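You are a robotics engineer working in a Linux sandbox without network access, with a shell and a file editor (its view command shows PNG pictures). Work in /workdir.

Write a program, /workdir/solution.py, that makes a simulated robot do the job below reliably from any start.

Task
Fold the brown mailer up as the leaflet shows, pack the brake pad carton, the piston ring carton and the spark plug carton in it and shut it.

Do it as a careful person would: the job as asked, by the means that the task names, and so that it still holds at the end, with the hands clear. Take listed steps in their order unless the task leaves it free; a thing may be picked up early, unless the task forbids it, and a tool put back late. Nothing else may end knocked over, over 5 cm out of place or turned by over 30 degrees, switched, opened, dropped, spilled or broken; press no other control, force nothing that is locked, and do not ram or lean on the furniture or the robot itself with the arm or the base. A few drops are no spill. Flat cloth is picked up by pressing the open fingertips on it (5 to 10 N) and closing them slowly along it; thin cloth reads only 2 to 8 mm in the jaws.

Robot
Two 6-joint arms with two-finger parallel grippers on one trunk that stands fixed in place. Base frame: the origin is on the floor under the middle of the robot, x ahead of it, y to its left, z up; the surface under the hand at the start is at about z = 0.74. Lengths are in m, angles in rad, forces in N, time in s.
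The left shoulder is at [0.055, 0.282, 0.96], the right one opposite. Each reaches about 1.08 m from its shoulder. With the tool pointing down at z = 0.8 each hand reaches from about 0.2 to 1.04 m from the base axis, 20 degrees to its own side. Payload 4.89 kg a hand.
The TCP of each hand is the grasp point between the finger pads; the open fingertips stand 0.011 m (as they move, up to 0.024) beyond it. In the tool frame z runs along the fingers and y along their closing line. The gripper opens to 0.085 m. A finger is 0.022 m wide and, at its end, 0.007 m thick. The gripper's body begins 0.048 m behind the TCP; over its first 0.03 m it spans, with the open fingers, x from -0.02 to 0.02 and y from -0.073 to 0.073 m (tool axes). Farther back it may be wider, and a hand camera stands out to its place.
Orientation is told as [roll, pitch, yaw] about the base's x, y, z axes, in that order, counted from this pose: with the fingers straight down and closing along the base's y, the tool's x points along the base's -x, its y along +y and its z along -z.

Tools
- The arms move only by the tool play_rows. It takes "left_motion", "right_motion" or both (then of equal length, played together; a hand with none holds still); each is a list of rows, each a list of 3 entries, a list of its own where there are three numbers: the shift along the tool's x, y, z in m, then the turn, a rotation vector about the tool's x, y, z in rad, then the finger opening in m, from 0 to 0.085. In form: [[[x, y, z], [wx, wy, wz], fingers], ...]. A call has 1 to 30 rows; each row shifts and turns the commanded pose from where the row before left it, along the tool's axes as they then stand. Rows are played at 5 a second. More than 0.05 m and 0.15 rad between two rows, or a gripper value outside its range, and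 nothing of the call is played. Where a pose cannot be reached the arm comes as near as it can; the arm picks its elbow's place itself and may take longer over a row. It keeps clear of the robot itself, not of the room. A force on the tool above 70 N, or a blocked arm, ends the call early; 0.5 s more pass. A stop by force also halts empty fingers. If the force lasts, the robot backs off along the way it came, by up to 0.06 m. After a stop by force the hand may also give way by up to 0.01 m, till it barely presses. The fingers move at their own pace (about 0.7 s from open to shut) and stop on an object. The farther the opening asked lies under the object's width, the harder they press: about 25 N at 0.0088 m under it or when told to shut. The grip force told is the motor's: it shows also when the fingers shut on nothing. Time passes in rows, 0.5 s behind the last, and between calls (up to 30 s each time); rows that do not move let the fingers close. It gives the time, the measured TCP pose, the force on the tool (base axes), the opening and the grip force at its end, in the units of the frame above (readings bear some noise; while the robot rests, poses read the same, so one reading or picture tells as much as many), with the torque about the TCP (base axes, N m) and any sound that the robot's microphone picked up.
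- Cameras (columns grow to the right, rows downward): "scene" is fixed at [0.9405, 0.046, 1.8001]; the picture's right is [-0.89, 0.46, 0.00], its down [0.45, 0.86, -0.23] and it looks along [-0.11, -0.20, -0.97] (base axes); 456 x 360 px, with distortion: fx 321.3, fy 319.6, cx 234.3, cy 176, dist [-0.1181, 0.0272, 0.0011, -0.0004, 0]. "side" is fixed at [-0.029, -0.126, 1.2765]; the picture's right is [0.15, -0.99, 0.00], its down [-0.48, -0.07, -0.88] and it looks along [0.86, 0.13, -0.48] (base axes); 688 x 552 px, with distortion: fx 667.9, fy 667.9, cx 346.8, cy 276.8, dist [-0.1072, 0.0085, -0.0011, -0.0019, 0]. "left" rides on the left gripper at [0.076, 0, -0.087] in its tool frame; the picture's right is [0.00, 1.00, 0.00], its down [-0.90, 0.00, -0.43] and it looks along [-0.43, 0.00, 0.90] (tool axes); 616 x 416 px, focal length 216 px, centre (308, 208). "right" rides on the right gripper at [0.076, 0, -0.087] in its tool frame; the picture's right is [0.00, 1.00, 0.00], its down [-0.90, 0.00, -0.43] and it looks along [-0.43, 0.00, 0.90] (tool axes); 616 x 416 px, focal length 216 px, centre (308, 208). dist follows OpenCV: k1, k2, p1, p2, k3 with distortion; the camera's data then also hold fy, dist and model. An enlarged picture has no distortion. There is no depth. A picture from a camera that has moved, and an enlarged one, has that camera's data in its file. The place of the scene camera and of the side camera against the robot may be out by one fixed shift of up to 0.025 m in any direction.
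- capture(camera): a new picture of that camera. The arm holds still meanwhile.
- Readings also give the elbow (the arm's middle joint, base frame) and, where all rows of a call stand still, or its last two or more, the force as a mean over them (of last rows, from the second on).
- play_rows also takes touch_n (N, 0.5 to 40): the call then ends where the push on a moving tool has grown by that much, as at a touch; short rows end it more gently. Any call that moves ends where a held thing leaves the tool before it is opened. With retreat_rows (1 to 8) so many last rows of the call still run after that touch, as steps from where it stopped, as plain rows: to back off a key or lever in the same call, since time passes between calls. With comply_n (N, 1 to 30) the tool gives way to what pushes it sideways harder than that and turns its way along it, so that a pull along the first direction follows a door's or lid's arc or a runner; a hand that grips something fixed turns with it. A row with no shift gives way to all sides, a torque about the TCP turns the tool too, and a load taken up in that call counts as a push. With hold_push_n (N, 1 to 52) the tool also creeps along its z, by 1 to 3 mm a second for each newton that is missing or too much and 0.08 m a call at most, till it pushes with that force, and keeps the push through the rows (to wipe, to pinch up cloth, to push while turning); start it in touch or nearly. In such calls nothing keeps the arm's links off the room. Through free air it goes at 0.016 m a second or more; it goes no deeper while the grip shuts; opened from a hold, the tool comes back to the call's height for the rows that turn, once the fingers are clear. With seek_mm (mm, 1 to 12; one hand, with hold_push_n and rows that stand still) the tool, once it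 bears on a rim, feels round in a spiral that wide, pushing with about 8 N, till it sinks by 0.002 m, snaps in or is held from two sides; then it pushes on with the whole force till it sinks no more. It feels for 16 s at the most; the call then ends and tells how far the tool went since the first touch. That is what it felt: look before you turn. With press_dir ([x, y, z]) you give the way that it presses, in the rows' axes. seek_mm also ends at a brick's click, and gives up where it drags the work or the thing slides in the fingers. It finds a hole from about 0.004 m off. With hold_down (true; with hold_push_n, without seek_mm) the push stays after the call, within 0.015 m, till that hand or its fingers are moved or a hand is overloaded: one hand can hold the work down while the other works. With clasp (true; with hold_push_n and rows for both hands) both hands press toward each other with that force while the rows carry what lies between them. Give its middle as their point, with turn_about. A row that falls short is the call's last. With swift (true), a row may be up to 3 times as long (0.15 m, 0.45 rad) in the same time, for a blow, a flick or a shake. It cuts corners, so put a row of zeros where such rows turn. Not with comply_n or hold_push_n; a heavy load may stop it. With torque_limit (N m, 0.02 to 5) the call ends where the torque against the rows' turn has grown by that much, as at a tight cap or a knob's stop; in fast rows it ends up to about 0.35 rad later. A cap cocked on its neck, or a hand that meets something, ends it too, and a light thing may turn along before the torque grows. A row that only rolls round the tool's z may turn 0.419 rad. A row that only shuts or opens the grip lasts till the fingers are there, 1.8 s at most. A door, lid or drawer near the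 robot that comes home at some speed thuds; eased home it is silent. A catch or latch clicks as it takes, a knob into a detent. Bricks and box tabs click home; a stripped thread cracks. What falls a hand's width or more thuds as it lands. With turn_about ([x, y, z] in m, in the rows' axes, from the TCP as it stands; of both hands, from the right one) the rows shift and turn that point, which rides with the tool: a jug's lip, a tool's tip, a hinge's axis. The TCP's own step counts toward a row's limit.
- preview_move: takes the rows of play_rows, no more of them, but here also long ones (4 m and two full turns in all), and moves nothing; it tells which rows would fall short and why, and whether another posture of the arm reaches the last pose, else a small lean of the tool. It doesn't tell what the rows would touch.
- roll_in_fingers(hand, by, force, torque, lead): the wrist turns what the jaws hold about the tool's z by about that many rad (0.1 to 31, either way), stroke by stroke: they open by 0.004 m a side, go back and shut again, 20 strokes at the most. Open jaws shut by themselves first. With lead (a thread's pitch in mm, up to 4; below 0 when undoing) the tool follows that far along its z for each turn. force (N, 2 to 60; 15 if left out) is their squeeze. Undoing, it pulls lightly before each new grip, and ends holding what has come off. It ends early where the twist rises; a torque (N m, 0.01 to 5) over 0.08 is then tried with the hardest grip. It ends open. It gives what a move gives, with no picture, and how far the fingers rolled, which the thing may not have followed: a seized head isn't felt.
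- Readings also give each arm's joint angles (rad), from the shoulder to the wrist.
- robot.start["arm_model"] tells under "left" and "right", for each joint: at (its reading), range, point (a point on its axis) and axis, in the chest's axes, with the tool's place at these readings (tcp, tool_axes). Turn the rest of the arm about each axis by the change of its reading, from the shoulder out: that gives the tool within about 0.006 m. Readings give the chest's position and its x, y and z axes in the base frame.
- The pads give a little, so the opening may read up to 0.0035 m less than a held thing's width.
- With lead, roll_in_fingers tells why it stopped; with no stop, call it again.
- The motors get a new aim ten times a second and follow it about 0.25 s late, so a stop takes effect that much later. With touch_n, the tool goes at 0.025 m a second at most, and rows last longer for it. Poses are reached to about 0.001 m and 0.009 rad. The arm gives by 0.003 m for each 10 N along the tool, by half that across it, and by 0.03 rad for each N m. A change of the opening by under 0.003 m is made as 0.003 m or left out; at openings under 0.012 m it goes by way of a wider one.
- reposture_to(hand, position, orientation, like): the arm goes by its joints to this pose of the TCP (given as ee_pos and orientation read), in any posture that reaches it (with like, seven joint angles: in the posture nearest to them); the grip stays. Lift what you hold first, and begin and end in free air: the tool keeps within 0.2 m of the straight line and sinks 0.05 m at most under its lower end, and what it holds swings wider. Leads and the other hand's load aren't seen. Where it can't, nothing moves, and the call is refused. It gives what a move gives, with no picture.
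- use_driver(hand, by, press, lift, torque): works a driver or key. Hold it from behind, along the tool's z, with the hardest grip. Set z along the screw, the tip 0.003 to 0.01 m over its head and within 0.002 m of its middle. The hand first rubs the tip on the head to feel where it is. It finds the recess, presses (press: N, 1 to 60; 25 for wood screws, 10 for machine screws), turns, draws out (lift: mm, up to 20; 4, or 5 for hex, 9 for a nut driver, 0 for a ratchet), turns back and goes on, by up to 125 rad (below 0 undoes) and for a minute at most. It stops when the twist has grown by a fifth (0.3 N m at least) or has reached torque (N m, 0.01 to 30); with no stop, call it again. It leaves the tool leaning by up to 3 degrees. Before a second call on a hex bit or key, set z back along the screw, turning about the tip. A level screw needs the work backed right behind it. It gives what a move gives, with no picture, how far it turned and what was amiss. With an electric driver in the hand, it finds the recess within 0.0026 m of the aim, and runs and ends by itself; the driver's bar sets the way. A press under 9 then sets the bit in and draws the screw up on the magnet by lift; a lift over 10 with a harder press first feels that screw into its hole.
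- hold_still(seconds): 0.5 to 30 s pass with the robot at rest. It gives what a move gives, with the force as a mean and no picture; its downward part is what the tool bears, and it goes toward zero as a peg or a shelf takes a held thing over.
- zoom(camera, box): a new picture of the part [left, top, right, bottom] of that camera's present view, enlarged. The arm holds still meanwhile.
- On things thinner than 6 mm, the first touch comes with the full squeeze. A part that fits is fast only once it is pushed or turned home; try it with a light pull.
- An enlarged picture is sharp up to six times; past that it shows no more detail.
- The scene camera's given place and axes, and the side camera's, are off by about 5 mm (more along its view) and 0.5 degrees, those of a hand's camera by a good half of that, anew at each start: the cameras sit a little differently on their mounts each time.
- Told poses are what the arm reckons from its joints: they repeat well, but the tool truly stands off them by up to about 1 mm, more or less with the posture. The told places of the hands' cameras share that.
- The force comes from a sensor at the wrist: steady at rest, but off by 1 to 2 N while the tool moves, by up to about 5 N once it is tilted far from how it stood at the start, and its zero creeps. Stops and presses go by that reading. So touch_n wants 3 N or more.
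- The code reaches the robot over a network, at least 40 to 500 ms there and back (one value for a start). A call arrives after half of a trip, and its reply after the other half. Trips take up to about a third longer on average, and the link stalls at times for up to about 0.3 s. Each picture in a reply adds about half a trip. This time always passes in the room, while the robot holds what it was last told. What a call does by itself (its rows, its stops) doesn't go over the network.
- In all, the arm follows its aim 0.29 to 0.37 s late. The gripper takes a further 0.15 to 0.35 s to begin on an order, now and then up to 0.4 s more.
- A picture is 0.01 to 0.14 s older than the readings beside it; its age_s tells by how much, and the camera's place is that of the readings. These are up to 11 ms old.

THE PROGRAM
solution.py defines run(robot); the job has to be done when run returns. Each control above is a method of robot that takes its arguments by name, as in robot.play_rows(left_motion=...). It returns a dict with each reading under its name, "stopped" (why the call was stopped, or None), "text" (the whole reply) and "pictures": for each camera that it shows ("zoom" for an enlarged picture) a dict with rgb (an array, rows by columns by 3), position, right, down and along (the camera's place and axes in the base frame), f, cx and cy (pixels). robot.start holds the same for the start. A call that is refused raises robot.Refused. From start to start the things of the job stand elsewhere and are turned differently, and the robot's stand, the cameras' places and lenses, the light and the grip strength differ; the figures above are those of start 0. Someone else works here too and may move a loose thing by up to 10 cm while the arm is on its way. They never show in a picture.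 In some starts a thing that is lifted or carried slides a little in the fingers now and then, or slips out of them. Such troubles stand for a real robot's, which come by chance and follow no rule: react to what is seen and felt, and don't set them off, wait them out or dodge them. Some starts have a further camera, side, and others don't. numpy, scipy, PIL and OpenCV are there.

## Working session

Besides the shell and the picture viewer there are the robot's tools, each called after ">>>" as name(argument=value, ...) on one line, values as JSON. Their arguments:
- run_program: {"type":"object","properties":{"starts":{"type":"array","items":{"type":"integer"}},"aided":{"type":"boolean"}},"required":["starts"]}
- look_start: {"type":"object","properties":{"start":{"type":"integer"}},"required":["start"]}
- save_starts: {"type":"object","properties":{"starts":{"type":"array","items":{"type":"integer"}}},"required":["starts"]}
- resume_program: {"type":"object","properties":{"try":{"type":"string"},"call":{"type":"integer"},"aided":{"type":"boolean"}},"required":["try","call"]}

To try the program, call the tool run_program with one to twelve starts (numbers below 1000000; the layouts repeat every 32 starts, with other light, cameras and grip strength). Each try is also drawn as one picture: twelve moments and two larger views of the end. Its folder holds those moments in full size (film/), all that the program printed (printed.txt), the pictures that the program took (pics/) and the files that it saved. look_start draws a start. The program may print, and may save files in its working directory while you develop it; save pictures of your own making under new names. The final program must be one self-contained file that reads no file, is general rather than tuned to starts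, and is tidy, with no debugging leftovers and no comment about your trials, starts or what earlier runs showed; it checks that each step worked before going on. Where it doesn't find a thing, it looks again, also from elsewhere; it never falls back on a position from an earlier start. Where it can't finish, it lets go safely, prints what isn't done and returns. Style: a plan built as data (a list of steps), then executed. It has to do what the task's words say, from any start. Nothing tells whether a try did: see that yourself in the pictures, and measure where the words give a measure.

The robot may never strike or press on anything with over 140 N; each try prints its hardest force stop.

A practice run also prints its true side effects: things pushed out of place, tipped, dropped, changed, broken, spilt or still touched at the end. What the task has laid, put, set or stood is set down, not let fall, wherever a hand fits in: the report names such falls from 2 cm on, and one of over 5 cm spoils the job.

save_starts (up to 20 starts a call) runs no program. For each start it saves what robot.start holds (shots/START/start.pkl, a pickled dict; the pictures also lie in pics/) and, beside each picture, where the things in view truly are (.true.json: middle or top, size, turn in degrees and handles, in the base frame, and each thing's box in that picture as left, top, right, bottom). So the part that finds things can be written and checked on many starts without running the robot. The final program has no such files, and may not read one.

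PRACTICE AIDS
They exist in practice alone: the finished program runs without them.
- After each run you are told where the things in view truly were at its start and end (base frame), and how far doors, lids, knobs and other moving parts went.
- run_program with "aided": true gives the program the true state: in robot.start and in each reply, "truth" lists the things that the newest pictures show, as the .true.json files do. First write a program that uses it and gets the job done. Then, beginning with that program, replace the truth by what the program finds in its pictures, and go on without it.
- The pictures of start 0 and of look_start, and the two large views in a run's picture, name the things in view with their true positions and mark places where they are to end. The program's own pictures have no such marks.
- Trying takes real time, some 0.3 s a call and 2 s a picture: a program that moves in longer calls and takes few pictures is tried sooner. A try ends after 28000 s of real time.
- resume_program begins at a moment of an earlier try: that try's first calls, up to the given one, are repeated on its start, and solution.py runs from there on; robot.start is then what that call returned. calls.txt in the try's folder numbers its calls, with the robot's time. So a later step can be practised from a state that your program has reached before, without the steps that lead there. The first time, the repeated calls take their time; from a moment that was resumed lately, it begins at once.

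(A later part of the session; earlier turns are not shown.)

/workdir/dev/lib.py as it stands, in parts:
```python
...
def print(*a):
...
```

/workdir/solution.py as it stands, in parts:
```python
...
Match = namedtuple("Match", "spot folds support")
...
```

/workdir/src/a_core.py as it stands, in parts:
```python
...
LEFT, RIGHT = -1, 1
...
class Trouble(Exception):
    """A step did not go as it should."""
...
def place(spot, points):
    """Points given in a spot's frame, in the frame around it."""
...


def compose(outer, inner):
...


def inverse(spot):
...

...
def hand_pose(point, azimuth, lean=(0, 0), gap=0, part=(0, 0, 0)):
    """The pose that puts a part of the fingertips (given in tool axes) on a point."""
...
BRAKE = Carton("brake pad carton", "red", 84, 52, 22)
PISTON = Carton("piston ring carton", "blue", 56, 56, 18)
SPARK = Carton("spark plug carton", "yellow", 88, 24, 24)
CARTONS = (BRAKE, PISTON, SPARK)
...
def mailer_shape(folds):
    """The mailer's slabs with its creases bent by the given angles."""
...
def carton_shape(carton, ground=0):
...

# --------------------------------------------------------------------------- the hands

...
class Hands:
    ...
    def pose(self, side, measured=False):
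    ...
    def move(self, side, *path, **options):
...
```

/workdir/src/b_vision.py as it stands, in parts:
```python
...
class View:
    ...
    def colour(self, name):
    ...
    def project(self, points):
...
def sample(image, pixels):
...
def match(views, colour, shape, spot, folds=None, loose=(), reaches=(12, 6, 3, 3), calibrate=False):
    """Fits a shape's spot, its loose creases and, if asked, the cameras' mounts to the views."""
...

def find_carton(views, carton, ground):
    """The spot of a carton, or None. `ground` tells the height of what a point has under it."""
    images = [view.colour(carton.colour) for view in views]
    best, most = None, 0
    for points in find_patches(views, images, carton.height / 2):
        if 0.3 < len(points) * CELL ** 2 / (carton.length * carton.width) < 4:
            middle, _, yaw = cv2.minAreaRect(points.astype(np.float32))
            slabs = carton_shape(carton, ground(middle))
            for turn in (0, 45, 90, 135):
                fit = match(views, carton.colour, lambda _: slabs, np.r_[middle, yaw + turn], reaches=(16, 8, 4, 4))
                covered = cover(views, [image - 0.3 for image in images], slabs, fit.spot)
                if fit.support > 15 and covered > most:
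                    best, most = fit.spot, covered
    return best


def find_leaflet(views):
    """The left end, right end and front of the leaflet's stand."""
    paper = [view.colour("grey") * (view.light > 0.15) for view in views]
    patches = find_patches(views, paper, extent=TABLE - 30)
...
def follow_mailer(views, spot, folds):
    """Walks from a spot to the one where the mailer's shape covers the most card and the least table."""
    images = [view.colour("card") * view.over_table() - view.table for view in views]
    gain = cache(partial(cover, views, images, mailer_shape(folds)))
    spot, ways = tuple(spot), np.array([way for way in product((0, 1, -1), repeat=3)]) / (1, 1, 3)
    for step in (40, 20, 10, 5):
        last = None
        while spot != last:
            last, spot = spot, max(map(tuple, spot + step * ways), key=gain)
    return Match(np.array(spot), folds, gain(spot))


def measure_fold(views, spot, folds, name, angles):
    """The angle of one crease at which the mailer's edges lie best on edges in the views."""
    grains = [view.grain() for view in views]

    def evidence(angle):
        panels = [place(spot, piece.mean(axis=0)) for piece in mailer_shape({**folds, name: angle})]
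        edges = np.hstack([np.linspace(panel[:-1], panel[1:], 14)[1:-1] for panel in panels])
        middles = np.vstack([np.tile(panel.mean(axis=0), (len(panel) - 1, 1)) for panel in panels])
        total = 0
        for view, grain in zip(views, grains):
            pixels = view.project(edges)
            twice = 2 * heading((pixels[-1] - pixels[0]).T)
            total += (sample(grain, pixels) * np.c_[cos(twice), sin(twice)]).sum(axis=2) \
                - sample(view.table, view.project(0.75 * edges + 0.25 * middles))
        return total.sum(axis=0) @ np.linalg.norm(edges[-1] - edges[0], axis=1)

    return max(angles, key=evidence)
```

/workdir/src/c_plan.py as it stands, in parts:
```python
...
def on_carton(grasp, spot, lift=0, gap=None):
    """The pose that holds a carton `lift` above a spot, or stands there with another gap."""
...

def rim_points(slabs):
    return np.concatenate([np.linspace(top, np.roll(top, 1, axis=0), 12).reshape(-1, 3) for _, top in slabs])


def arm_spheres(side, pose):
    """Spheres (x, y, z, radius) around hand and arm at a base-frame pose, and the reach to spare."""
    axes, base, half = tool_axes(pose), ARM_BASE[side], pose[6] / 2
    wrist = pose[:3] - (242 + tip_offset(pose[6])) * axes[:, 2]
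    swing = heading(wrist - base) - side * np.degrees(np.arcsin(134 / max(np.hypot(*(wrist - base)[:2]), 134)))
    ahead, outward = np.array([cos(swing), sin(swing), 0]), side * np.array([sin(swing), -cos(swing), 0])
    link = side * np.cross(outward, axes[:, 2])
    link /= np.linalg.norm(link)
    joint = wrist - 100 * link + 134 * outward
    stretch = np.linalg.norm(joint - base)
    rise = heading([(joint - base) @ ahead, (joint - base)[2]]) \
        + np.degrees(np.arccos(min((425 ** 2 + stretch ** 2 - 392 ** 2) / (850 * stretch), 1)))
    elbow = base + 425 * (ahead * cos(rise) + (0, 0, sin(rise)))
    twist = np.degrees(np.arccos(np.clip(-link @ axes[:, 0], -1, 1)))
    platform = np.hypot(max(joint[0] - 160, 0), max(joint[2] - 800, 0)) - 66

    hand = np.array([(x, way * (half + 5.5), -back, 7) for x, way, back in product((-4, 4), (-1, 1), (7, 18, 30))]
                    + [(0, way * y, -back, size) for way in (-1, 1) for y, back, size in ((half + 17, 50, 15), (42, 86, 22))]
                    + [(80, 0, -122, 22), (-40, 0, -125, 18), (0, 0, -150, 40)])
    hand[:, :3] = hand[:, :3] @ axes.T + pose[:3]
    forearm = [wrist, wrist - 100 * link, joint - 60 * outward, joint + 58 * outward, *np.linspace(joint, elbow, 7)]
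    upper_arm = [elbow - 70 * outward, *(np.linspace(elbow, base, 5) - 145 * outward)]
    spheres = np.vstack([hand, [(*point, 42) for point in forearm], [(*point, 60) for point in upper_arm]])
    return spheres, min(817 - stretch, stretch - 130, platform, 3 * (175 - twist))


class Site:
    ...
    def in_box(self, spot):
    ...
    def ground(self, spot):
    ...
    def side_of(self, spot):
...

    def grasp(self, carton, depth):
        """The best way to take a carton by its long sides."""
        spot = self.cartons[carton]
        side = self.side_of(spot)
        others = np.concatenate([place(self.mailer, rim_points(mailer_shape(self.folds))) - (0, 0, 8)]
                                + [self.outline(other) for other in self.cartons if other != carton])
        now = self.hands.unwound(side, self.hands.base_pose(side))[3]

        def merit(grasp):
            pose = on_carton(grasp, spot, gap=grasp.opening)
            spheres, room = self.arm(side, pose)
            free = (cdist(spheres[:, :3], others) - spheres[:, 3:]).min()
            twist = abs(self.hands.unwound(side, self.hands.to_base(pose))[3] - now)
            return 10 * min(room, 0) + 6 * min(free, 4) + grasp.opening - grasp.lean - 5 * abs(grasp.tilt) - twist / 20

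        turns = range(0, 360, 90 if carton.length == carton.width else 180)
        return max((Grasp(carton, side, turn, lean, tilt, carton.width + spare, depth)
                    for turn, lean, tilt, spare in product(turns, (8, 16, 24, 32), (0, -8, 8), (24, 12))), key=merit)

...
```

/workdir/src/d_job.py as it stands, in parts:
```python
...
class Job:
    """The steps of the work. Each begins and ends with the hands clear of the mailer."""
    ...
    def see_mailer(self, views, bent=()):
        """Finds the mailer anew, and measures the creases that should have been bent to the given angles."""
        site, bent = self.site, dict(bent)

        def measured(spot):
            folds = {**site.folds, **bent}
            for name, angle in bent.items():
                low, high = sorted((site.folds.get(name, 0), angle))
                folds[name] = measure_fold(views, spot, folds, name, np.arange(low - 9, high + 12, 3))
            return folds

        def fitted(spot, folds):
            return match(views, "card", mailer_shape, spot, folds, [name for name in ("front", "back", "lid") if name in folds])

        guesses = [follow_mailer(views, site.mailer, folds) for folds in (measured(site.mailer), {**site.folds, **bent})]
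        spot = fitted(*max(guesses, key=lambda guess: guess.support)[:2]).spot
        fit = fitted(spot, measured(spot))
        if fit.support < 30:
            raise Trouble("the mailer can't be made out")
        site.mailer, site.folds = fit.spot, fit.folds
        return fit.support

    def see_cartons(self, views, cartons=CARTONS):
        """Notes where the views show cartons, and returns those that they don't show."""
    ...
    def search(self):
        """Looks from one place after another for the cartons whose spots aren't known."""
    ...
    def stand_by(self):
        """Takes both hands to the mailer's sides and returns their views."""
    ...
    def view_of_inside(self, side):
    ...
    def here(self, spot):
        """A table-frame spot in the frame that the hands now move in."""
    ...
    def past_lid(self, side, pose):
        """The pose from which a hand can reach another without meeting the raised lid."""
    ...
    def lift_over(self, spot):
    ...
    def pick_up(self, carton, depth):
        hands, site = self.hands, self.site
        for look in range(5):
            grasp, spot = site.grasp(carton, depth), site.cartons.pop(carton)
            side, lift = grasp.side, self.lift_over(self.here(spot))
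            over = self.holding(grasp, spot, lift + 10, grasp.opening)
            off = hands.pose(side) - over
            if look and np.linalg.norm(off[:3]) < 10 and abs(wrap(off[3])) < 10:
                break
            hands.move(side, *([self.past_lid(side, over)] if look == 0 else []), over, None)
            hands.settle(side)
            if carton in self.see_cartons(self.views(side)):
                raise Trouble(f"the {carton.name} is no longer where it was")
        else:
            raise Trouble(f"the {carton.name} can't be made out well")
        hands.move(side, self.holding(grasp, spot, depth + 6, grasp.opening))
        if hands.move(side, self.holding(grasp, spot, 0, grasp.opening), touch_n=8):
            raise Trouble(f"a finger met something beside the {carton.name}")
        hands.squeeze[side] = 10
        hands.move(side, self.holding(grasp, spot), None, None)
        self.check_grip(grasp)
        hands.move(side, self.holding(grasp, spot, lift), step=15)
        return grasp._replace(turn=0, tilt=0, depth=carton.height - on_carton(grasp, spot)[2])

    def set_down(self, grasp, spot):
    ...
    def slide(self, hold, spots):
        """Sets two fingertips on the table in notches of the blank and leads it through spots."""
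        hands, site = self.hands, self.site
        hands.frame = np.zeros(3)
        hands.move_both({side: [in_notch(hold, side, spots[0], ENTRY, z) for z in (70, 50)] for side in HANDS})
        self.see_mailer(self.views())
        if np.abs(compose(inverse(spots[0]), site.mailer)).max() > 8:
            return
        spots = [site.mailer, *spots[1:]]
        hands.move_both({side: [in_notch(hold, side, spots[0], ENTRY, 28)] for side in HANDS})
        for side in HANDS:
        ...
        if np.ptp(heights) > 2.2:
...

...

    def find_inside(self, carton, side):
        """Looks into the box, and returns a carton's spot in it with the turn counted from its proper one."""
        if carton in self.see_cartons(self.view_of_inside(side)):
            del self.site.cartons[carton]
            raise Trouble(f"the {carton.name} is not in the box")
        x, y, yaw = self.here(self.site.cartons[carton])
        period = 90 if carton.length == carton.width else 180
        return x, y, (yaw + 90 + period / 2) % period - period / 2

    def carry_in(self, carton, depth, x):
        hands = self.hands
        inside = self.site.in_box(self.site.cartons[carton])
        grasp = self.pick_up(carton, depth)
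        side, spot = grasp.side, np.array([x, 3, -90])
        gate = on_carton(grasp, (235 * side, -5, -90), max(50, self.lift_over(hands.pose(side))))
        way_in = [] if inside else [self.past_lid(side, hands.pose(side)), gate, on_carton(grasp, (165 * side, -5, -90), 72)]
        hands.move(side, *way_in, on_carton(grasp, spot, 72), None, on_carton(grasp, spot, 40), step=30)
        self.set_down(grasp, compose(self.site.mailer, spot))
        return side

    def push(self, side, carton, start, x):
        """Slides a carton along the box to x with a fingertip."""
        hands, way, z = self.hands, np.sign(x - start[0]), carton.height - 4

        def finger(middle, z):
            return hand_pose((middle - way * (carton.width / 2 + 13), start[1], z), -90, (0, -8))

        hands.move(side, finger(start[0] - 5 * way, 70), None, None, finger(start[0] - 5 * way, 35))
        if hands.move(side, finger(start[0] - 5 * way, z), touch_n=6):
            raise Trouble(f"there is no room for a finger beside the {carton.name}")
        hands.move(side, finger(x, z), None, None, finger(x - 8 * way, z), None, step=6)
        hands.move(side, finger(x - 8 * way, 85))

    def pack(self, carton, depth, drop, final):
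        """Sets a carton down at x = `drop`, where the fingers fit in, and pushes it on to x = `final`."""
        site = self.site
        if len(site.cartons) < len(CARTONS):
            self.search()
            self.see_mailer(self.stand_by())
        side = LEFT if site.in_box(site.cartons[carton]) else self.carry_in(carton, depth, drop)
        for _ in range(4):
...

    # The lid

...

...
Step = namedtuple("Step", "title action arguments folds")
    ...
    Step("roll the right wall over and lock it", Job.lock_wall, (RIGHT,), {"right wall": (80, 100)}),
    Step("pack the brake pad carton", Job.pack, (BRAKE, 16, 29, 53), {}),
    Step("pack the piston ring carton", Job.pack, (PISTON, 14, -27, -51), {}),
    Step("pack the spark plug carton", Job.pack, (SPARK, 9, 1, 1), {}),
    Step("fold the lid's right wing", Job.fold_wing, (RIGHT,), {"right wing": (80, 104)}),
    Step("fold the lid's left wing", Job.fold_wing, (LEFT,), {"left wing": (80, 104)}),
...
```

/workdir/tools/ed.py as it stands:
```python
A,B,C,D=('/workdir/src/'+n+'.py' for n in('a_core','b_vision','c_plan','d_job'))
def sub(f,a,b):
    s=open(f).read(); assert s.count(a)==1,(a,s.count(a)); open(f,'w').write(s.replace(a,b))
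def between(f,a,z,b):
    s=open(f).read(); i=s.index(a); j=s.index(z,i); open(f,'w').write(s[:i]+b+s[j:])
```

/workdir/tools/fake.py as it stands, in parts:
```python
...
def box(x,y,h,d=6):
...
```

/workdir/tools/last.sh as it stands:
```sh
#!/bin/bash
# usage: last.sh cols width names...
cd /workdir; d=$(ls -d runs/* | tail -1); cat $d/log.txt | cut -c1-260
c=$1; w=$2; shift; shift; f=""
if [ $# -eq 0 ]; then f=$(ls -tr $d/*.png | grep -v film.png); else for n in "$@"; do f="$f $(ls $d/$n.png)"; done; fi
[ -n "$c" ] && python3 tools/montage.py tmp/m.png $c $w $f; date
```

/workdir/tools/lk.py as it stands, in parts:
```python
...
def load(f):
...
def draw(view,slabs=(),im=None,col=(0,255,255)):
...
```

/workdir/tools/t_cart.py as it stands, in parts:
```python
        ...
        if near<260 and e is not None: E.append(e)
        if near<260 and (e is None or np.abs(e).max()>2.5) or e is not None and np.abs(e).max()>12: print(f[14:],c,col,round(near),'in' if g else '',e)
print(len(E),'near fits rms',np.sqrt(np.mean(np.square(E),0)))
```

```bash
cd /workdir && cat > tmp/e.py <<'E'
exec(open('/workdir/tools/ed.py').read())
sub(D,'''        site.mailer, site.folds = fit.spot, fit.folds
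''','''        site.mailer, site.folds = fit.spot, fit.folds
        self.hands.frame = site.mailer
''')
sub(D,'''        spots = [site.mailer, *spots[1:]]
''','''        hands.frame, spots = np.zeros(3), [site.mailer, *spots[1:]]
''')
sub(D,'''            if carton in self.see_cartons(self.views(side)):
''','''            near = [other for other, at in site.cartons.items()
                    if np.linalg.norm((at - spot)[:2]) < 160 and site.in_box(at) == site.in_box(spot)]
            if carton in self.see_cartons(self.views(side), [carton, *near]):
''')
between(D,'    def find_inside(','    # The lid','''    def find_inside(self, carton, side):
        """Looks into the box, and returns a carton's spot in it with the turn counted from its proper one."""
        site, views = self.site, self.view_of_inside(side)
        self.see_mailer(views)
        if carton in self.see_cartons(views, [each for each, spot in site.cartons.items() if site.in_box(spot)]):
            del site.cartons[carton]
            raise Trouble(f"the {carton.name} is not in the box")
        x, y, yaw = self.here(site.cartons[carton])
        period = 90 if carton.length == carton.width else 180
        return x, y, (yaw + 90 + period / 2) % period - period / 2

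    def carry_in(self, carton, depth, berth):
        """Sets a carton down as near to its berth as the fingers and the left forearm have room."""
        hands = self.hands
        inside = self.site.in_box(self.site.cartons[carton])
        grasp = self.pick_up(carton, depth)
        side = grasp.side
        spot = np.array([np.clip(berth, -28, 0 if (side, carton) == (LEFT, PISTON) else 28), 3, -90])
        gate = on_carton(grasp, (235 * side, -5, -90), max(50, self.lift_over(hands.pose(side))))
        way_in = [] if inside else [self.past_lid(side, hands.pose(side)), gate, on_carton(grasp, (165 * side, -5, -90), 72)]
        hands.move(side, *way_in, on_carton(grasp, spot, 72), None, on_carton(grasp, spot, 40), step=30)
        self.set_down(grasp, compose(self.site.mailer, spot))
        return side

    def push(self, side, carton, start, x):
        """Slides a carton along the box to x with a fingertip."""
        hands, way, z = self.hands, np.sign(x - start[0]), carton.height - 3

        def finger(middle, z, spare=7):
            return hand_pose((middle - way * (carton.width / 2 + 6.5 + spare), start[1], z), -90, (0, -8))

        hands.move(side, finger(start[0], 70), None, None, finger(start[0], 35))
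        if hands.move(side, finger(start[0], z), touch_n=6):
            raise Trouble(f"there is no room for a finger beside the {carton.name}")
        hands.move(side, finger(x, z, 0), None, None, finger(x, z), None, step=6)
        hands.move(side, finger(x, 85))

    def pack(self, carton, depth):
        site = self.site
        if len(site.cartons) < len(CARTONS):
            self.search()
            self.see_mailer(self.stand_by())
        berth = site.berth(carton)
        side = LEFT if site.in_box(site.cartons[carton]) else self.carry_in(carton, depth, berth)
        for attempt in range(5):
            x, y, turn = self.find_inside(carton, side)
            short = (berth - x) * np.sign(berth)
            if abs(turn) > 15 or abs(y - 3) > 54 - carton.length / 2 or abs(short) > 12 + abs(berth):
                self.see_mailer(self.stand_by())
                side = self.carry_in(carton, depth, berth)
            elif carton != SPARK and short > 2.5 + attempt / 2:
                self.push(side, carton, (x, y), berth)
            else:
                return
        raise Trouble(f"the {carton.name} does not come to lie in its place")

''')
between(D,'''    Step("pack the brake pad carton"''','''    Step("fold the lid's right''','''    Step("pack the piston ring carton", Job.pack, (PISTON, 14), {}),
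    Step("pack the brake pad carton", Job.pack, (BRAKE, 17), {}),
    Step("pack the spark plug carton", Job.pack, (SPARK, 15), {}),
''')
sub(C,'''    def grasp(self, carton, depth):''','''    def berth(self, carton):
        """A carton's x in the box. The brake pad carton goes to the side that it is brought from."""
        if carton == PISTON:
            return -52 * self.side_of(self.cartons[BRAKE])
        piston = place(inverse(self.mailer), self.cartons[PISTON][:2])[0]
        if carton == BRAKE:
            return -54 * np.sign(piston)
        return (piston + place(inverse(self.mailer), self.cartons[BRAKE][:2])[0]) / 2 - np.sign(piston)

    def grasp(self, carton, depth):''')
E
python3 tmp/e.py
python3 tools/dry.py 4 2>&1 | tail; python3 tools/build.py dev from=runs/051_start4:9
```

```text
4 [150. 200.] [431. 115.  -2.] work 420.0
  #48 t124 stand_by:1047<check:1441 mailer 2
  #57 t150 stand_by:1047<check:1441 q7 25 mailer 2
    park yellow->[680. 230.] slide[(-120, 122, 0, 0), (120, 122, 0, 0)]->[420.  73.   0.] | calls 191 time 441 cpu 7
resume call 136
1600 lines
```

>>> resume_program(try="051_start4", call=136, aided=true)

```text
start 4: the program ran to its end; ended at 752 s after 204 calls; force stops 0; side effects: none; picture: runs/053_start4/film.png
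truly, at the start (base frame, m): brown mailer middle [0.633, -0.188, 0.741], turned -47.0 degrees; brake pad carton middle [0.471, 0.099, 0.751], turned 166.0 degrees; brown mailer inside top [0.636, -0.185, 0.743], turned -47.0 degrees; piston ring carton middle [0.753, 0.129, 0.749], turned 156.0 degrees; spark plug carton middle [0.861, -0.26, 0.752], turned -55.0 degrees; brown mailer left back ear middle [0.611, -0.043, 0.741], turned to 0.0 degrees (shut 90.0, open 0.0); brown mailer left inner wall middle [0.507, -0.054, 0.741], turned to 0.0 degrees (shut 90.0, open 0.0); brown mailer left lid wing middle [0.684, 0.007, 0.741], turned to 0.0 degrees (shut 90.0, open 0.0); brown mailer front wall middle [0.571, -0.247, 0.741], turned to 0.0 degrees (shut 90.0, open 0.0); brown mailer left wall top middle [0.527, -0.076, 0.741], turned to 0.0 degrees (shut 90.0, open 0.0); brown mailer left outer wall middle [0.547, -0.097, 0.741], turned to -0.0 degrees (shut 90.0, open 0.0); brown mailer right front ear middle [0.655, -0.334, 0.741], turned to -0.0 degrees (shut 90.0, open 0.0); brown mailer left front ear middle [0.489, -0.158, 0.741], turned to -0.0 degrees (shut 90.0, open 0.0); brown mailer right outer wall middle [0.719, -0.279, 0.741], turned to -0.0 degrees (shut 90.0, open 0.0); brown mailer right wall top middle [0.74, -0.301, 0.741], turned to 0.0 degrees (shut 90.0, open 0.0); brown mailer lid middle [0.756, -0.072, 0.741], turned to -0.0 degrees (shut 90.0, open 0.0)
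truly, at the end (base frame, m): brown mailer middle [0.544, -0.286, 0.741], turned -94.0 degrees; brake pad carton middle [0.549, -0.225, 0.754], turned 175.0 degrees; brown mailer inside top [0.548, -0.287, 0.743], turned -94.0 degrees; piston ring carton middle [0.54, -0.336, 0.752], turned 86.0 degrees; spark plug carton middle [0.546, -0.281, 0.755], turned 176.0 degrees; brown mailer left wall top middle [0.551, -0.191, 0.794], turned to 90.7 degrees (shut 90.0, open 0.0); brown mailer right wall top middle [0.537, -0.381, 0.795], turned to 88.8 degrees (shut 90.0, open 0.0); brown mailer left lid wing middle [0.546, -0.2, 0.791], turned to 91.1 degrees (shut 90.0, open 0.0); brown mailer right lid wing middle [0.533, -0.373, 0.791], turned to 91.0 degrees (shut 90.0, open 0.0); brown mailer left outer wall middle [0.551, -0.188, 0.768], turned to 89.5 degrees (shut 90.0, open 0.0); brown mailer right outer wall middle [0.536, -0.385, 0.768], turned to 89.5 degrees (shut 90.0, open 0.0); brown mailer right inner wall middle [0.537, -0.378, 0.769], turned to 90.4 degrees (shut 90.0, open 0.0); brown mailer lid middle [0.546, -0.287, 0.809], turned to 74.1 degrees (shut 90.0, open 0.0); brown mailer back wall middle [0.602, -0.291, 0.768], turned to 91.2 degrees (shut 90.0, open 0.0); brown mailer tuck flap middle [0.489, -0.282, 0.801], turned to 100.3 degrees (shut 90.0, open 0.0); brown mailer front wall middle [0.484, -0.282, 0.768], turned to 89.2 degrees (shut 90.0, open 0.0)
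truly, parts that move: brown mailer left back ear turns from 90 (shut) to 0 (open) degrees: 0 at the start, 0 to 89.5 on the way, 89.5 at the end; brown mailer left inner wall turns from 90 (shut) to 0 (open) degrees: 0 at the start, 0 to 88.5 on the way, 88.5 at the end; brown mailer left lid wing turns from 90 (shut) to 0 (open) degrees: 0 at the start, 0 to 172 on the way, 91.1 at the end; brown mailer front wall turns from 90 (shut) to 0 (open) degrees: 0 at the start, 0 to 89.5 on the way, 89.2 at the end; brown mailer left wall top turns from 90 (shut) to 0 (open) degrees: 0 at the start, 0 to 90.8 on the way, 90.7 at the end; brown mailer left outer wall turns from 90 (shut) to 0 (open) degrees: -0 at the start, -0 to 90.5 on the way, 89.5 at the end; brown mailer right front ear turns from 90 (shut) to 0 (open) degrees: -0 at the start, -0 to 89.5 on the way, 89.5 at the end; brown mailer left front ear turns from 90 (shut) to 0 (open) degrees: -0 at the start, -0 to 90 on the way, 89.5 at the end
Stopped: the crease of the lid panel stands at 73 degrees.
Not done: shut the lid.
```

```bash
cd /workdir && tools/last.sh 2>/dev/null
```

```text
#137 pick_up L -143,351,56.6 F-0,1,1 g80.9 | F=89 B=89 LFE=90 RFE=90 LBE=90 RBE=90 LO=90 LT=91 LI=88 RO=90 RT=89 RI=90 LW=9
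  cartons#138 blue err 0,0,-0
#139 pick_up L -143,352,24.6 F0,0,1 g80.9 | 
#140 pick_up L -143,352,4.7 F0,-0,1 g80.9 | 
#141 pick_up L -143,352,5.1 F1,-0,1 g55.2/28N | 
#142 pick_up L -143,352,46.5 F-0,-0,0 g55.2/28N | pis@-144,351,-158z50
#143 carry_in L 1,3,43.9 F-0,-0,1 g55.2/29N | pis@-1,3,-179z48 tilt1
#144 set_down L 1,3,8.1 F1,0,2 g55.2/28N | pis@-1,3,-179z12 >> touch
#145 set_down L 1,3,8.3 F1,0,2 g59.9 | 
#146 set_down L 1,3,84.8 F0,0,1 g59.9 | 
#147 view_of_inside L 1,-10,99.7 F-0,0,0 g59.9 | 
  see#148 err -3.1,-0.4,0.1 -> 128 LO=86(90) RO=85(90)
  cartons#148 blue err 1,-1,-1
#149 push L -37,2,34.7 F0,-0,0 g0.0 | 
#150 push L -38,2,14.7 F0,0,1 g0.0 | 
#151 push L 10,1,15.1 F0,0,4 g0.0 | pis@46,2,-179z22 tilt22
#152 push L 10,2,84.4 F-0,0,0 g0.0 | pis@50,2,180z12
#153 view_of_inside L 0,-10,100.0 F0,0,1 g59.9 | 
  see#154 err -2.5,-0.9,0.2 -> 131 LO=86(90) RO=85(90)
  cartons#154 blue err 1,-1,-0
#155 stand_by L -215,61,130.1 F-0,0,1 g0.0 R 215,60,130.1 F0,-1,1 g0.0 | 
  see#157 err 0.7,-1.5,0.3 -> 262 LO=86(90) RO=85(90)
== 9 pack the piston ring carton #136-157 t360 F=89 B=89 LFE=90 RFE=90 LBE=90 RBE=90 LO=90 LT=91 LI=88 RO=90 RT=89 RI=90 LW=9 @-1,1,-0
#158 pick_up L -324,131,56.3 F-0,0,1 g75.9 | 
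  cartons#159 red err -0,2,0
#160 pick_up L -321,130,28.4 F0,1,2 g75.9 | 
#161 pick_up L -322,130,5.1 F0,0,1 g75.9 | 
#162 pick_up L -322,131,4.9 F-0,0,1 g52.1/32N | bra@-322,131,-148z11
#163 pick_up L -322,131,47.2 F-0,0,-1 g52.1/31N | bra@-322,131,-148z53
#164 carry_in L -257,28,51.6 F-0,1,1 g42.0 ERR-229,25,8 | bra@-291,84,-127z11 >> LEFT-TOOL row 8 (left h
!! Trouble a carton slipped from the fingers
#165 let_go L -258,20,122.6 F-0,1,0 g52.1 | 
#166 let_go R 227,60,199.2 F-0,-1,1 g0.0 | 
#167 stand_by L -215,60,129.9 F-1,0,1 g0.0 R 215,60,130.3 F0,-1,1 g0.0 | 
  see#169 err 0.6,-1.6,0.4 -> 257 LO=86(90) RO=85(90)
#170 view_of_inside L -1,-11,99.8 F-0,0,1 g59.9 | 
  cartons#171 red err 2,-1,0
#172 stand_by L -214,59,130.2 F-1,-0,1 g0.0 R 215,60,130.0 F0,-1,1 g0.0 | 
  see#174 err 0.5,-1.5,0.4 -> 256 LO=86(90) RO=85(90)
#175 pick_up L -289,83,57.0 F-0,0,0 g76.7 | 
  cartons#176 red err -0,0,-1
#177 pick_up L -291,84,28.3 F-0,-0,1 g76.7 | 
#178 pick_up L -291,84,5.2 F-1,0,1 g76.7 | 
#179 pick_up L -291,84,4.7 F-0,-0,1 g52.1/33N | 
#180 pick_up L -291,84,46.6 F-1,0,-1 g52.1/33N | bra@-292,84,-127z53
#181 carry_in L -28,2,45.5 F-1,-0,-1 g52.1/33N | bra@-28,2,-90z52
#182 set_down L -28,2,7.6 F-0,0,-1 g52.1/33N | bra@-29,2,-90z14
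#183 set_down L -28,3,7.6 F0,0,0 g56.3 | 
#184 set_down L -28,2,85.2 F-0,0,0 g56.3 | 
#185 view_of_inside L -1,-11,100.3 F-1,1,0 g60.5 | 
  see#186 err -2.8,-0.7,0.1 -> 129 LO=86(90) RO=85(90)
  cartons#186 blue err 0,-1,-0 red err 1,1,-0
#187 push L 14,1,34.7 F-0,0,1 g0.0 | 
#188 push L 14,1,19.2 F-0,-0,1 g0.0 | 
#189 push L -15,1,19.3 F-1,0,0 g0.0 | bra@-55,1,-90z14
#190 push L -15,1,85.1 F-0,0,0 g0.0 | 
#191 view_of_inside L -0,-11,100.1 F-0,1,1 g60.8 | 
  see#192 err -2.4,-0.3,0.2 -> 131 LO=86(90) RO=85(90)
  cartons#192 blue err -0,-1,-1 red err -3,1,-1
#193 stand_by L -215,60,130.3 F-1,-0,1 g0.0 R 215,61,129.5 F0,-0,1 g0.0 | 
  see#195 err 0.6,-0.7,0.5 -> 266 LO=86(90) RO=85(90)
== 10 pack the brake pad carton #157-195 t429 F=89 B=89 LFE=90 RFE=90 LBE=90 RBE=90 LO=90 LT=91 LI=88 RO=90 RT=89 RI=90 LW=9 @-1,1,-0
#196 pick_up R 273,135,60.6 F1,-1,0 g47.6 | 
  cartons#197 yellow err 1,1,0
#198 pick_up R 274,137,30.6 F1,-0,1 g47.9 | 
#199 pick_up R 274,137,9.1 F1,-0,2 g47.6 | 
#200 pick_up R 274,137,9.7 F1,-1,1 g24.1/31N | 
#201 pick_up R 275,137,51.0 F1,-1,-0 g24.1/31N | spa@275,137,-89z53
#202 carry_in R -8,4,49.0 F1,-1,1 g24.1/31N | spa@-8,4,-90z49
#203 set_down R -8,4,15.6 F1,-1,1 g24.1/31N ERR-0,1,4 | bra@-59,3,-90z14 spa@-8,4,-90z15 >> touch
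#204 set_down R -8,4,15.9 F1,-1,0 g28.0 | bra@-63,3,-91z14
#205 set_down R -8,4,84.7 F0,-1,0 g28.0 | 
#206 view_of_inside R 0,-10,100.0 F1,-0,0 g59.9 | 
  see#207 err -3.0,-0.4,0.3 -> 134 LO=86(90) RO=85(90)
  cartons#207 blue err 0,0,-0 red err -1,0,-0 yellow err 0,2,0
#208 stand_by L -215,60,129.7 F-1,0,1 g0.0 R 216,60,129.5 F0,-1,1 g0.0 | 
  see#210 err 0.3,-1.0,0.4 -> 251 LO=86(90) RO=85(90)
== 11 pack the spark plug carton #195-210 t458 F=89 B=89 LFE=90 RFE=90 LBE=90 RBE=90 LO=90 LT=91 LI=88 RO=90 RT=89 RI=90 LW=9 @-0,1,-0
#211 take_tuck L -39,59,182.1 F-1,0,1 g60.8 | 
#212 pinch L -40,59,182.0 F-0,1,0 g2.8/29N | 
#213 fold_wing R 117,82,126.7 F-1,0,1 g0.0 | 
#214 fold_wing R 58,49,127.1 F2,-6,2 g0.0 | RW=172 @-1,-1,1 bra@-62,-0,-90z14 pis@49,0,-179z12
#215 fold_wing R 148,30,146.3 F-1,-3,2 g0.0 | RW=91
#216 fold_wing L -39,59,243.9 F-1,-0,0 g50.1 | 
#217 stand_by L -215,60,129.9 F-1,1,1 g0.0 R 214,60,129.6 F0,-1,2 g0.0 | 
  see#219 err 0.1,-0.3,0.6 -> 259 LO=86(90) RO=85(90)
== 12 fold the lid's right wing #210-219 t482 F=89 B=90 LFE=90 RFE=90 LBE=90 RBE=90 LO=90 LT=91 LI=88 RO=90 RT=89 RI=90 LW=9 RW=91 @-0,0,-1
#220 take_tuck R 40,59,184.1 F0,0,0 g59.6 | 
#221 pinch R 40,60,184.0 F0,-1,0 g3.1/29N | 
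#222 fold_wing L -117,82,126.7 F-1,-0,0 g0.0 | 
#223 fold_wing L -58,49,127.3 F-0,-1,1 g0.0 | LW=172 @-0,-3,-1 pis@50,-2,-180z12 spa@-6,-0,-91z15
#224 fold_wing L -148,29,147.0 F-1,2,2 g0.0 | LW=91
#225 fold_wing R 41,60,246.7 F1,-1,-0 g50.4 | 
#226 stand_by L -215,60,129.9 F-1,0,1 g0.0 R 215,60,131.1 F-0,-1,0 g0.0 | 
  see#228 err 0.4,-0.9,-0.7 -> 300 LO=86(90) RO=85(90)
== 13 fold the lid's left wing #219-228 t506 F=89 B=90 LFE=90 RFE=90 LBE=90 RBE=90 LO=90 LT=91 LI=88 RO=90 RT=89 RI=90 LW=91 RW=91 @-0,1,1
#229 hold_left_wall L -103,-12,58.3 F-1,0,2 g50.4 | 
#230 hold_down L -102,-11,53.0 F-4,1,18 g52.4/6N ERR1,-1,-6 | 
#231 take_tuck R 40,60,183.6 F0,0,1 g59.9 | 
#232 pinch R 40,61,183.8 F1,-1,0 g3.1/29N | 
#233 fold_tuck R 40,59,183.1 F-2,-4,3 g3.1/29N | T=22
#234 fold_tuck R 40,61,179.5 F2,-6,2 g3.1/28N | Lid=-3 T=48
#235 fold_tuck R 40,65,174.5 F3,-8,4 g3.1/28N | B=88 Lid=-6 T=73 spa@-5,3,-90z15
#236 fold_tuck R 41,69,165.7 F6,-10,6 g3.1/29N | T=106 @2,2,-0 bra@-59,2,-91z14 pis@51,2,-179z12
#237 fold_tuck R 40,49,179.0 F4,-4,2 g3.1/28N | B=90 Lid=0 T=52
#238 fold_tuck R 40,-2,218.3 F2,-5,2 g59.9 | 
#239 ease_off L -103,-11,61.4 F-1,0,2 g50.1 ERR-0,1,-11 |  >> LEFT-TOOL row 3 (left h
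#240 ease_off L -102,-12,72.9 F-1,1,2 g50.1 R 40,-4,218.6 F2,-5,2 g59.9 | 
#241 stand_by L -215,60,129.2 F-1,0,1 g0.0 R 215,59,129.8 F-0,-0,1 g0.0 | 
  see#243 err 0.7,-0.7,0.1 -> 280 LO=86(90) RO=85(90)
== 14 fold the tuck flap #228-243 t540 F=90 B=90 T=52 LFE=90 RFE=90 LBE=90 RBE=90 LO=90 LT=91 LI=88 RO=90 RT=89 RI=90 LW=91 RW=91 @-1,1,-0
#244 hold_left_wall L -102,-10,57.4 F-1,1,2 g50.4 | 
#245 hold_down L -101,-9,54.3 F-3,0,21 g49.3/5N ERR2,1,-4 | 
#246 shut R -0,28,163.7 F0,0,-0 g85.1 | 
#247 shut R -0,-35,145.2 F0,2,2 g85.7 | Lid=39
#248 shut R -1,-17,120.7 F-0,2,4 g85.7 | 
#249 shut R -0,-20,113.0 F-1,2,1 g74.8 | Lid=44 T=59
#250 shut R 0,-20,105.1 F0,1,2 g68.3 | Lid=48 T=74
#251 shut R 0,-19,98.5 F1,-2,4 g58.5/2N | Lid=51 T=95
#252 shut R -0,-15,92.4 F1,-5,4 g52.4/3N | Lid=55 T=112
#253 shut R 0,-20,80.4 F1,-5,3 g52.4/3N | Lid=64 spa@-6,3,-90z15
#254 shut R 0,-26,67.0 F1,-5,2 g52.1 | Lid=73 T=107
#255 shut R 1,-52,75.1 F0,1,2 g50.7 | T=101 @4,-11,-6 bra@-57,-3,-97z14 pis@54,-15,174z12 spa@-2,-8,-96z15 >> LEFT-TOOL row 7 (left h
#256 shut R 1,-52,75.7 F2,1,2 g51.2 | 
#257 shut R 2,-47,66.8 F-1,15,32 g57.1/23N ERR2,8,14 | T=106 @7,-18,-9 bra@-54,-6,-101z14 pis@56,-26,171z12 spa@1,-15,-100z15
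#258 shut R -0,-55,88.3 F0,0,0 g48.7 ERR-0,0,-27 | T=101 bra@-53,-7,-102z14 pis@56,-28,170z12 spa@2,-17,-101z15 >> LEFT-TOOL row 4 (right 
#259 shut R 0,-56,116.3 F0,0,-0 g51.5 | 
#260 ease_off L -102,-10,62.8 F-1,1,1 g51.2 ERR-1,1,-10 | 
#261 stand_by L -215,60,130.2 F-1,0,1 g0.0 R 215,60,130.3 F-1,-0,1 g0.0 | 
  see#263 err 1.1,-0.8,-0.4 -> 332 F=86(89) LO=86(90) RO=85(90) T=54(100)
!! Trouble the crease of the lid panel stands at 74 degrees
#264 let_go L -248,36,198.4 F-0,1,1 g0.0 | 
#265 let_go R 204,119,199.0 F-0,-0,1 g0.0 | 
#266 stand_by L -215,60,130.0 F-1,0,1 g0.0 R 215,60,129.9 F0,-1,1 g0.0 | 
  see#268 err 0.7,-1.4,-0.6 -> 366 F=86(89) LO=86(90) RO=85(90) T=54(100)
#269 hold_left_wall L -103,-10,58.2 F-2,1,2 g50.1 | 
#270 hold_down L -102,-10,54.0 F-3,0,21 g51.2/4N ERR1,0,-4 | 
#271 shut R 0,28,164.0 F0,-0,-0 g85.1 | 
#272 shut R -0,-35,145.0 F-1,2,0 g85.1 | 
#273 shut R 0,-17,120.5 F-1,1,-0 g85.1 | 
#274 shut R -0,-20,113.9 F-1,2,0 g74.5 | 
#275 shut R -0,-19,106.2 F-0,1,1 g68.3 | 
#276 shut R -0,-18,99.9 F-0,0,1 g59.1 | 
#277 shut R -0,-14,92.6 F1,0,1 g51.2 | 
#278 shut R 0,-20,84.5 F1,-3,10 g52.9/2N ERR0,-1,4 | Lid=75
#279 shut R 0,-25,70.8 F1,-1,5 g55.2 | 
#280 shut R -0,-53,76.6 F2,0,1 g50.7 | @4,-9,-5 bra@-57,-1,-96z14 pis@53,-13,175z12 spa@-2,-6,-95z15 >> LEFT-TOOL row 7 (left h
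#281 shut R 0,-52,75.7 F1,-0,5 g50.7 | 
#282 shut R 2,-49,65.0 F-1,-3,4 g54.9/6N ERR2,6,13 | T=106 @7,-17,-10 bra@-53,-5,-101z14 pis@56,-27,170z12 spa@2,-15,-100z15 >> LEFT-TOOL row 8 (left h
#283 shut R 2,-52,56.8 F2,4,14 g55.7/6N ERR1,3,5 | 
#284 shut R 0,-55,95.0 F1,1,-0 g50.7 ERR0,0,-21 | Lid=73 T=101 >> LEFT-TOOL row 4 (right 
#285 shut R -0,-55,115.2 F1,1,0 g50.1 | 
#286 ease_off L -102,-11,61.2 F-1,1,2 g50.1 ERR-1,0,-10 | 
#287 stand_by L -215,61,130.6 F-1,1,1 g0.0 R 215,60,129.5 F1,-1,1 g0.0 | 
  see#289 err 0.6,0.1,0.5 -> 298 F=85(89) LO=86(90) RO=85(90) T=54(101)
!! Trouble the crease of the lid panel stands at 72 degrees
#290 let_go L -248,32,198.7 F-1,0,1 g0.0 | 
#291 let_go R 202,120,198.9 F1,-1,1 g0.0 | 
#292 stand_by L -214,60,129.7 F-1,0,1 g0.0 R 215,59,130.7 F1,-0,1 g0.0 | 
  see#294 err 0.1,-0.2,0.3 -> 330 F=85(89) LO=86(90) RO=85(90) T=54(101)
#295 hold_left_wall L -104,-10,57.5 F-2,0,2 g49.6 | 
#296 hold_down L -103,-10,53.4 F-3,-1,20 g51.2/4N ERR0,0,-5 | 
#297 shut R -1,29,163.0 F-0,1,0 g85.1 | 
#298 shut R -1,-34,144.5 F-1,1,1 g85.1 | 
#299 shut R -1,-16,119.3 F-1,1,1 g85.1 | 
#300 shut R -0,-19,112.5 F-0,2,0 g74.5 | 
#301 shut R -1,-19,104.9 F-1,1,1 g68.3 | 
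#302 shut R -1,-17,99.0 F-0,1,1 g59.1 | 
#303 shut R -1,-13,90.7 F1,0,1 g51.2 | 
#304 shut R -1,-18,83.2 F-0,-2,8 g52.9 ERR-1,1,3 | Lid=75
#305 shut R -1,-23,69.1 F2,-1,5 g55.7 | 
#306 shut R -0,-50,76.1 F1,2,2 g52.1 ERR-0,3,1 | @7,-15,-8 bra@-54,-5,-100z14 pis@55,-23,172z12 spa@1,-12,-99z15 >> LEFT-TOOL row 7 (left h
#307 shut R -0,-51,76.0 F0,4,4 g53.2 | 
#308 shut R 1,-49,68.3 F2,11,30 g72.0/18N ERR1,6,12 | @6,-15,-9 tilt2 bra@-54,-5,-100z15 tilt2 pis@56,-24,171z11 tilt2 spa@1,-13,-99z15 tilt2
#309 shut R -0,-56,98.2 F1,0,0 g50.4 ERR-0,-1,-18 | @8,-19,-11 bra@-53,-6,-102z14 pis@57,-30,169z12 spa@3,-17,-101z15 >> LEFT-TOOL row 4 (right 
#310 shut R 0,-55,115.7 F0,0,-0 g50.1 | 
#311 ease_off L -103,-10,61.9 F-1,0,1 g49.6 ERR-1,0,-10 | 
#312 stand_by L -215,60,130.6 F-1,0,1 g0.0 R 215,59,130.8 F1,-0,2 g0.0 | 
  see#314 err 0.2,0.0,0.0 -> 275 F=85(89) LO=86(90) RO=85(90) T=54(100)
!! Trouble the crease of the lid panel stands at 74 degrees
#315 let_go L -248,31,199.0 F-1,0,1 g0.0 | 
#316 let_go R 202,120,199.0 F1,-1,1 g0.0 | 
#317 stand_by L -215,60,129.5 F-1,-0,2 g0.0 R 214,60,129.9 F1,-0,2 g0.0 | 
  see#319 err 0.1,-0.4,-0.2 -> 321 F=85(89) LO=86(90) RO=85(90) T=54(100)
#320 hold_left_wall L -103,-11,58.1 F-1,-0,2 g49.6 | 
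#321 hold_down L -102,-10,54.1 F-2,-1,19 g50.7/3N ERR0,-0,-4 | 
#322 shut R -1,29,163.5 F0,0,1 g85.1 | 
#323 shut R -1,-35,144.5 F-1,0,1 g85.1 | 
#324 shut R -0,-17,119.3 F-1,0,1 g85.1 | 
#325 shut R -0,-20,112.9 F-1,0,1 g74.5 | 
#326 shut R -0,-19,105.3 F-0,1,1 g68.3 | 
#327 shut R -0,-17,98.6 F0,2,0 g59.1 | 
#328 shut R -1,-14,91.9 F1,1,0 g51.2 | 
#329 shut R -1,-20,83.9 F1,-3,10 g52.9/3N ERR-1,-0,4 | 
#330 shut R -0,-24,69.8 F0,-0,5 g55.7 | 
#331 shut R -0,-51,76.4 F3,5,5 g52.4 | @6,-13,-8 bra@-55,-3,-99z14 pis@55,-20,172z12 spa@-0,-11,-98z15
#332 shut R 2,-50,66.8 F9,8,27 g70.3/18N ERR2,5,11 | @5,-15,-9 tilt5 bra@-55,-5,-100z16 tilt4 pis@55,-23,171z8 tilt5 spa@0,-13,-99z15 tilt5
#333 shut R -0,-55,95.3 F1,1,0 g52.1 ERR-0,0,-21 | @8,-25,-15 bra@-51,-8,-106z14 pis@57,-38,165z12 spa@4,-22,-105z15 >> LEFT-TOOL row 4 (right 
#334 shut R -0,-56,115.9 F1,0,0 g51.5 | 
#335 ease_off L -103,-11,61.2 F-1,-0,1 g49.6 ERR-1,1,-9 | 
#336 stand_by L -215,61,129.9 F-1,0,2 g0.0 R 215,60,130.1 F0,-0,1 g0.0 | 
  see#338 err 0.6,0.1,-0.2 -> 255 F=85(89) LO=86(90) RO=85(90) T=54(100)
!! Trouble the crease of the lid panel stands at 73 degrees
== 15 shut the lid #243-338 t746 F=89 B=91 Lid=74 T=100 LFE=90 RFE=90 LBE=90 RBE=90 LO=90 LT=91 LI=88 RO=90 RT=89 RI=90 LW=91 RW=91 @-1,-0,0
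#339 let_go L -252,20,198.8 F-0,0,1 g0.0 | 
#340 let_go R 191,139,198.4 F1,0,1 g0.0 | 
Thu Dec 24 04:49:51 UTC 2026
```

```bash
cd /workdir && cat > tmp/t3.py <<'E'
exec(open('/workdir/tools/lk.py').read())
ims=[]
for n in (148,157,192,195,207,210,228,243):
    d=load(f'/workdir/runs/053_start4/look_{n}.pkl'); t=d['true']('brown mailer'); o=[]
    for loose in ((),('front','back')):
        f=match(d['views'],'card',mailer_shape,t+(3,3,1),d['folds'],loose); o+=[compose(inverse(t),f.spot),f.support]
    print(n,d['caller'],*o)
    if n in(192,207):
        v=d['views'][0]; im=draw(v); y=v.colour('yellow')
        m=(np.dstack([v.colour('blue'),np.maximum(y,v.colour('card')*.5+v.table*.25),np.maximum(y,v.colour('red'))])*255).astype(np.uint8)
        for c in CARTONS:
            s=find_carton([v],c,lambda _:3)
            if s is not None: draw(v,[place(s,carton_shape(c,3)[0])],m,(255,255,255)); print('  ',c.colour,s-d['true'](c.name))
        ims.append(np.hstack([im[100:280,140:480],m[100:280,140:480]]))
cv2.imwrite('/workdir/tmp/m.png',cv2.resize(np.vstack(ims),None,fx=1.7,fy=1.7))
E
python3 tmp/t3.py
```

```text
148 view_of_inside [ 0.2 -0.2  0.1] 193 [ 0.2 -0.2  0.1] 193
157 stand_by [ 0.5 -1.1  0.3] 220 [ 0.5 -0.8  0.3] 224
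192 view_of_inside [ 0.9 -0.   0.2] 195 [0.9 0.  0.2] 200
   red [ -2.7   1.4 179.5]
   blue [-0.  -1.2 -0.8]
   yellow [ -4.3  -4.9 182. ]
195 stand_by [ 0.6 -0.4  0.4] 211 [ 0.6 -0.1  0.4] 219
207 view_of_inside [-0.1 -0.1  0.3] 201 [-0.1 -0.1  0.3] 210
   red [ -1.    0.3 179.9]
   blue [  0.2   0.1 269.9]
   yellow [  0.3   1.6 180.2]
210 stand_by [ 0.3 -0.8  0.3] 225 [ 0.3 -0.6  0.3] 226
228 stand_by [ 0.4 -0.7 -0.6] 231 [ 0.4 -0.4 -0.7] 241
243 stand_by [ 0.7 -0.4  0.4] 226 [ 0.7 -0.4  0.3] 241
```

View /workdir/tmp/m.png

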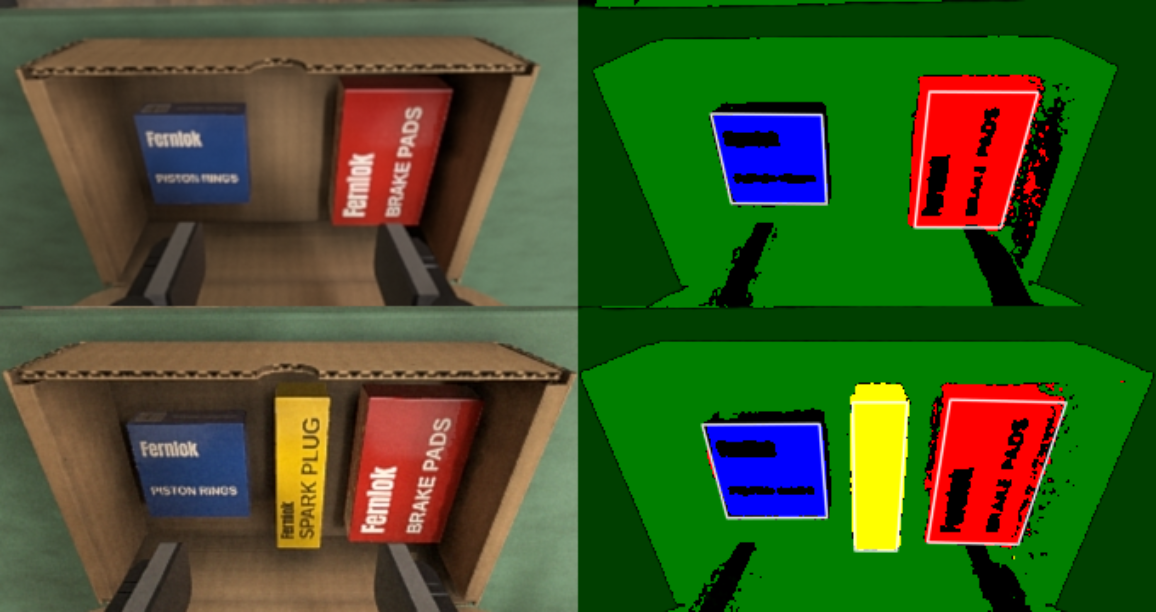

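```bash
cd /workdir && cat > tmp/e.py <<'E'
exec(open('/workdir/tools/ed.py').read())
sub(B,'def find_carton(','''def climb(gain, spot, steps, ratio):
    """Walks from a spot to a better one while there is any, turning by a degree for `ratio` mm of a step."""
    gain, spot, ways = cache(gain), tuple(spot), np.array(list(product((0, 1, -1), repeat=3))) / (1, 1, ratio)
    for step in steps:
        last = None
        while spot != last:
            last, spot = spot, max(map(tuple, spot + step * ways), key=gain)
    return np.array(spot)


def top_contrast(views, images, slabs, spot):
    """How much stronger the images are just inside a carton's top face than just outside."""
    rim = rim_points(slabs)
    band = place(spot, [rim * np.r_[1 + way * 1.5 / rim.max(axis=0)[:2], 1] for way in (-1, 1)])
    return sum(((1, -1) @ sample(image, view.project(band))).sum() for view, image in zip(views, images))


def find_carton(''')
sub(B,'''                    best, most = fit.spot, covered
    return best
''','''                    best, most = fit.spot, covered
    if best is not None and ground(best):
        # In the box a carton's sides are dark, and it tints the card beside it.
        images = [image * np.ptp(view.picture["rgb"], axis=2) for view, image in zip(views, images)]
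        best = climb(partial(top_contrast, views, images, carton_shape(carton, ground(best))), best, (2, 1, 0.5), 1)
    return best
''')
between(B,'    gain = cache(partial(cover','def measure_fold','''    gain = partial(cover, views, images, mailer_shape(folds))
    spot = climb(gain, spot, (40, 20, 10, 5), 3)
    return Match(spot, folds, gain(spot))


''')
s=open(C).read(); i=s.index('def rim_points'); j=s.index('def arm_spheres'); f=s[i:j]; sub(C,f,'')
sub(A,'# --------------------------------------------------------------------------- the hands',f+'# --------------------------------------------------------------------------- the hands')
E
python3 tmp/e.py; sed -i 's/np.abs(e).max()>2.5/np.abs(e).max()>1.5/' tools/t_cart.py; python3 tools/t_cart.py '05[123]*'
```

```text
052_start4/look_138.pkl pick_up red 167  [-0.4  2.   0.1]
052_start4/look_138.pkl pick_up yellow 691  [  7.3  23.6 -10.3]
052_start4/look_207.pkl view_of_inside blue 214 in [ 0.5 -1.7  0.2]
052_start4/look_224.pkl pick_up red 275 in [-0.7 63.9 -1.4]
053_start4/look_148.pkl view_of_inside blue 213 in [ 0.7 -1.9 -0. ]
053_start4/look_159.pkl pick_up red 166  [-0.3  1.6  0.1]
053_start4/look_159.pkl pick_up yellow 690  [ 6.2 21.2 -1.4]
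053_start4/look_171.pkl view_of_inside blue 217 in [-0.4 -1.8 -0.7]
053_start4/look_192.pkl view_of_inside blue 218 in [-0.5 -1.7  0.2]
31 near fits rms [0.6 1.  0.5]
```

```bash
cd /workdir && tail -12 runs/042_start4/log.txt | cut -c1-220
```

```text
#20 t334 R 0,-27,68.5 F 1,-5,2 g50 | Lid=72 T=101
  pic e 
#22 t337 R 0,-53,74.7 F -0,1,2 g50 | Lid=77 RFE=90
#23 t339 R 0,-55,64.0 F 1,0,2 g50 | Lid=84 T=95 @(3,3,1) 0
#24 t341 R 0,-54,52.9 F 1,-1,5 g50 | Lid=91 T=88
  pic f 
#26 t344 R 1,-55,115.4 F -0,-0,0 g50 | 
   >> ['stopped in row 4 (left hand): the held thing left the tool; the commanded pose is now the measured one']
#28 t347 L -103,-10,95.1 F -0,-0,1 g49 R 240,-0,150.3 F 1,-1,0 g61 | RO=90
#29 t353 L -103,-10,95.0 F -0,0,1 g49 R 240,-0,150.2 F 0,-0,1 g61 | 
  pic g 
F=89 B=91 Lid=91 T=88 LFE=90 LO=90 LT=90 LI=90 RO=90 RT=94 LW=93
```

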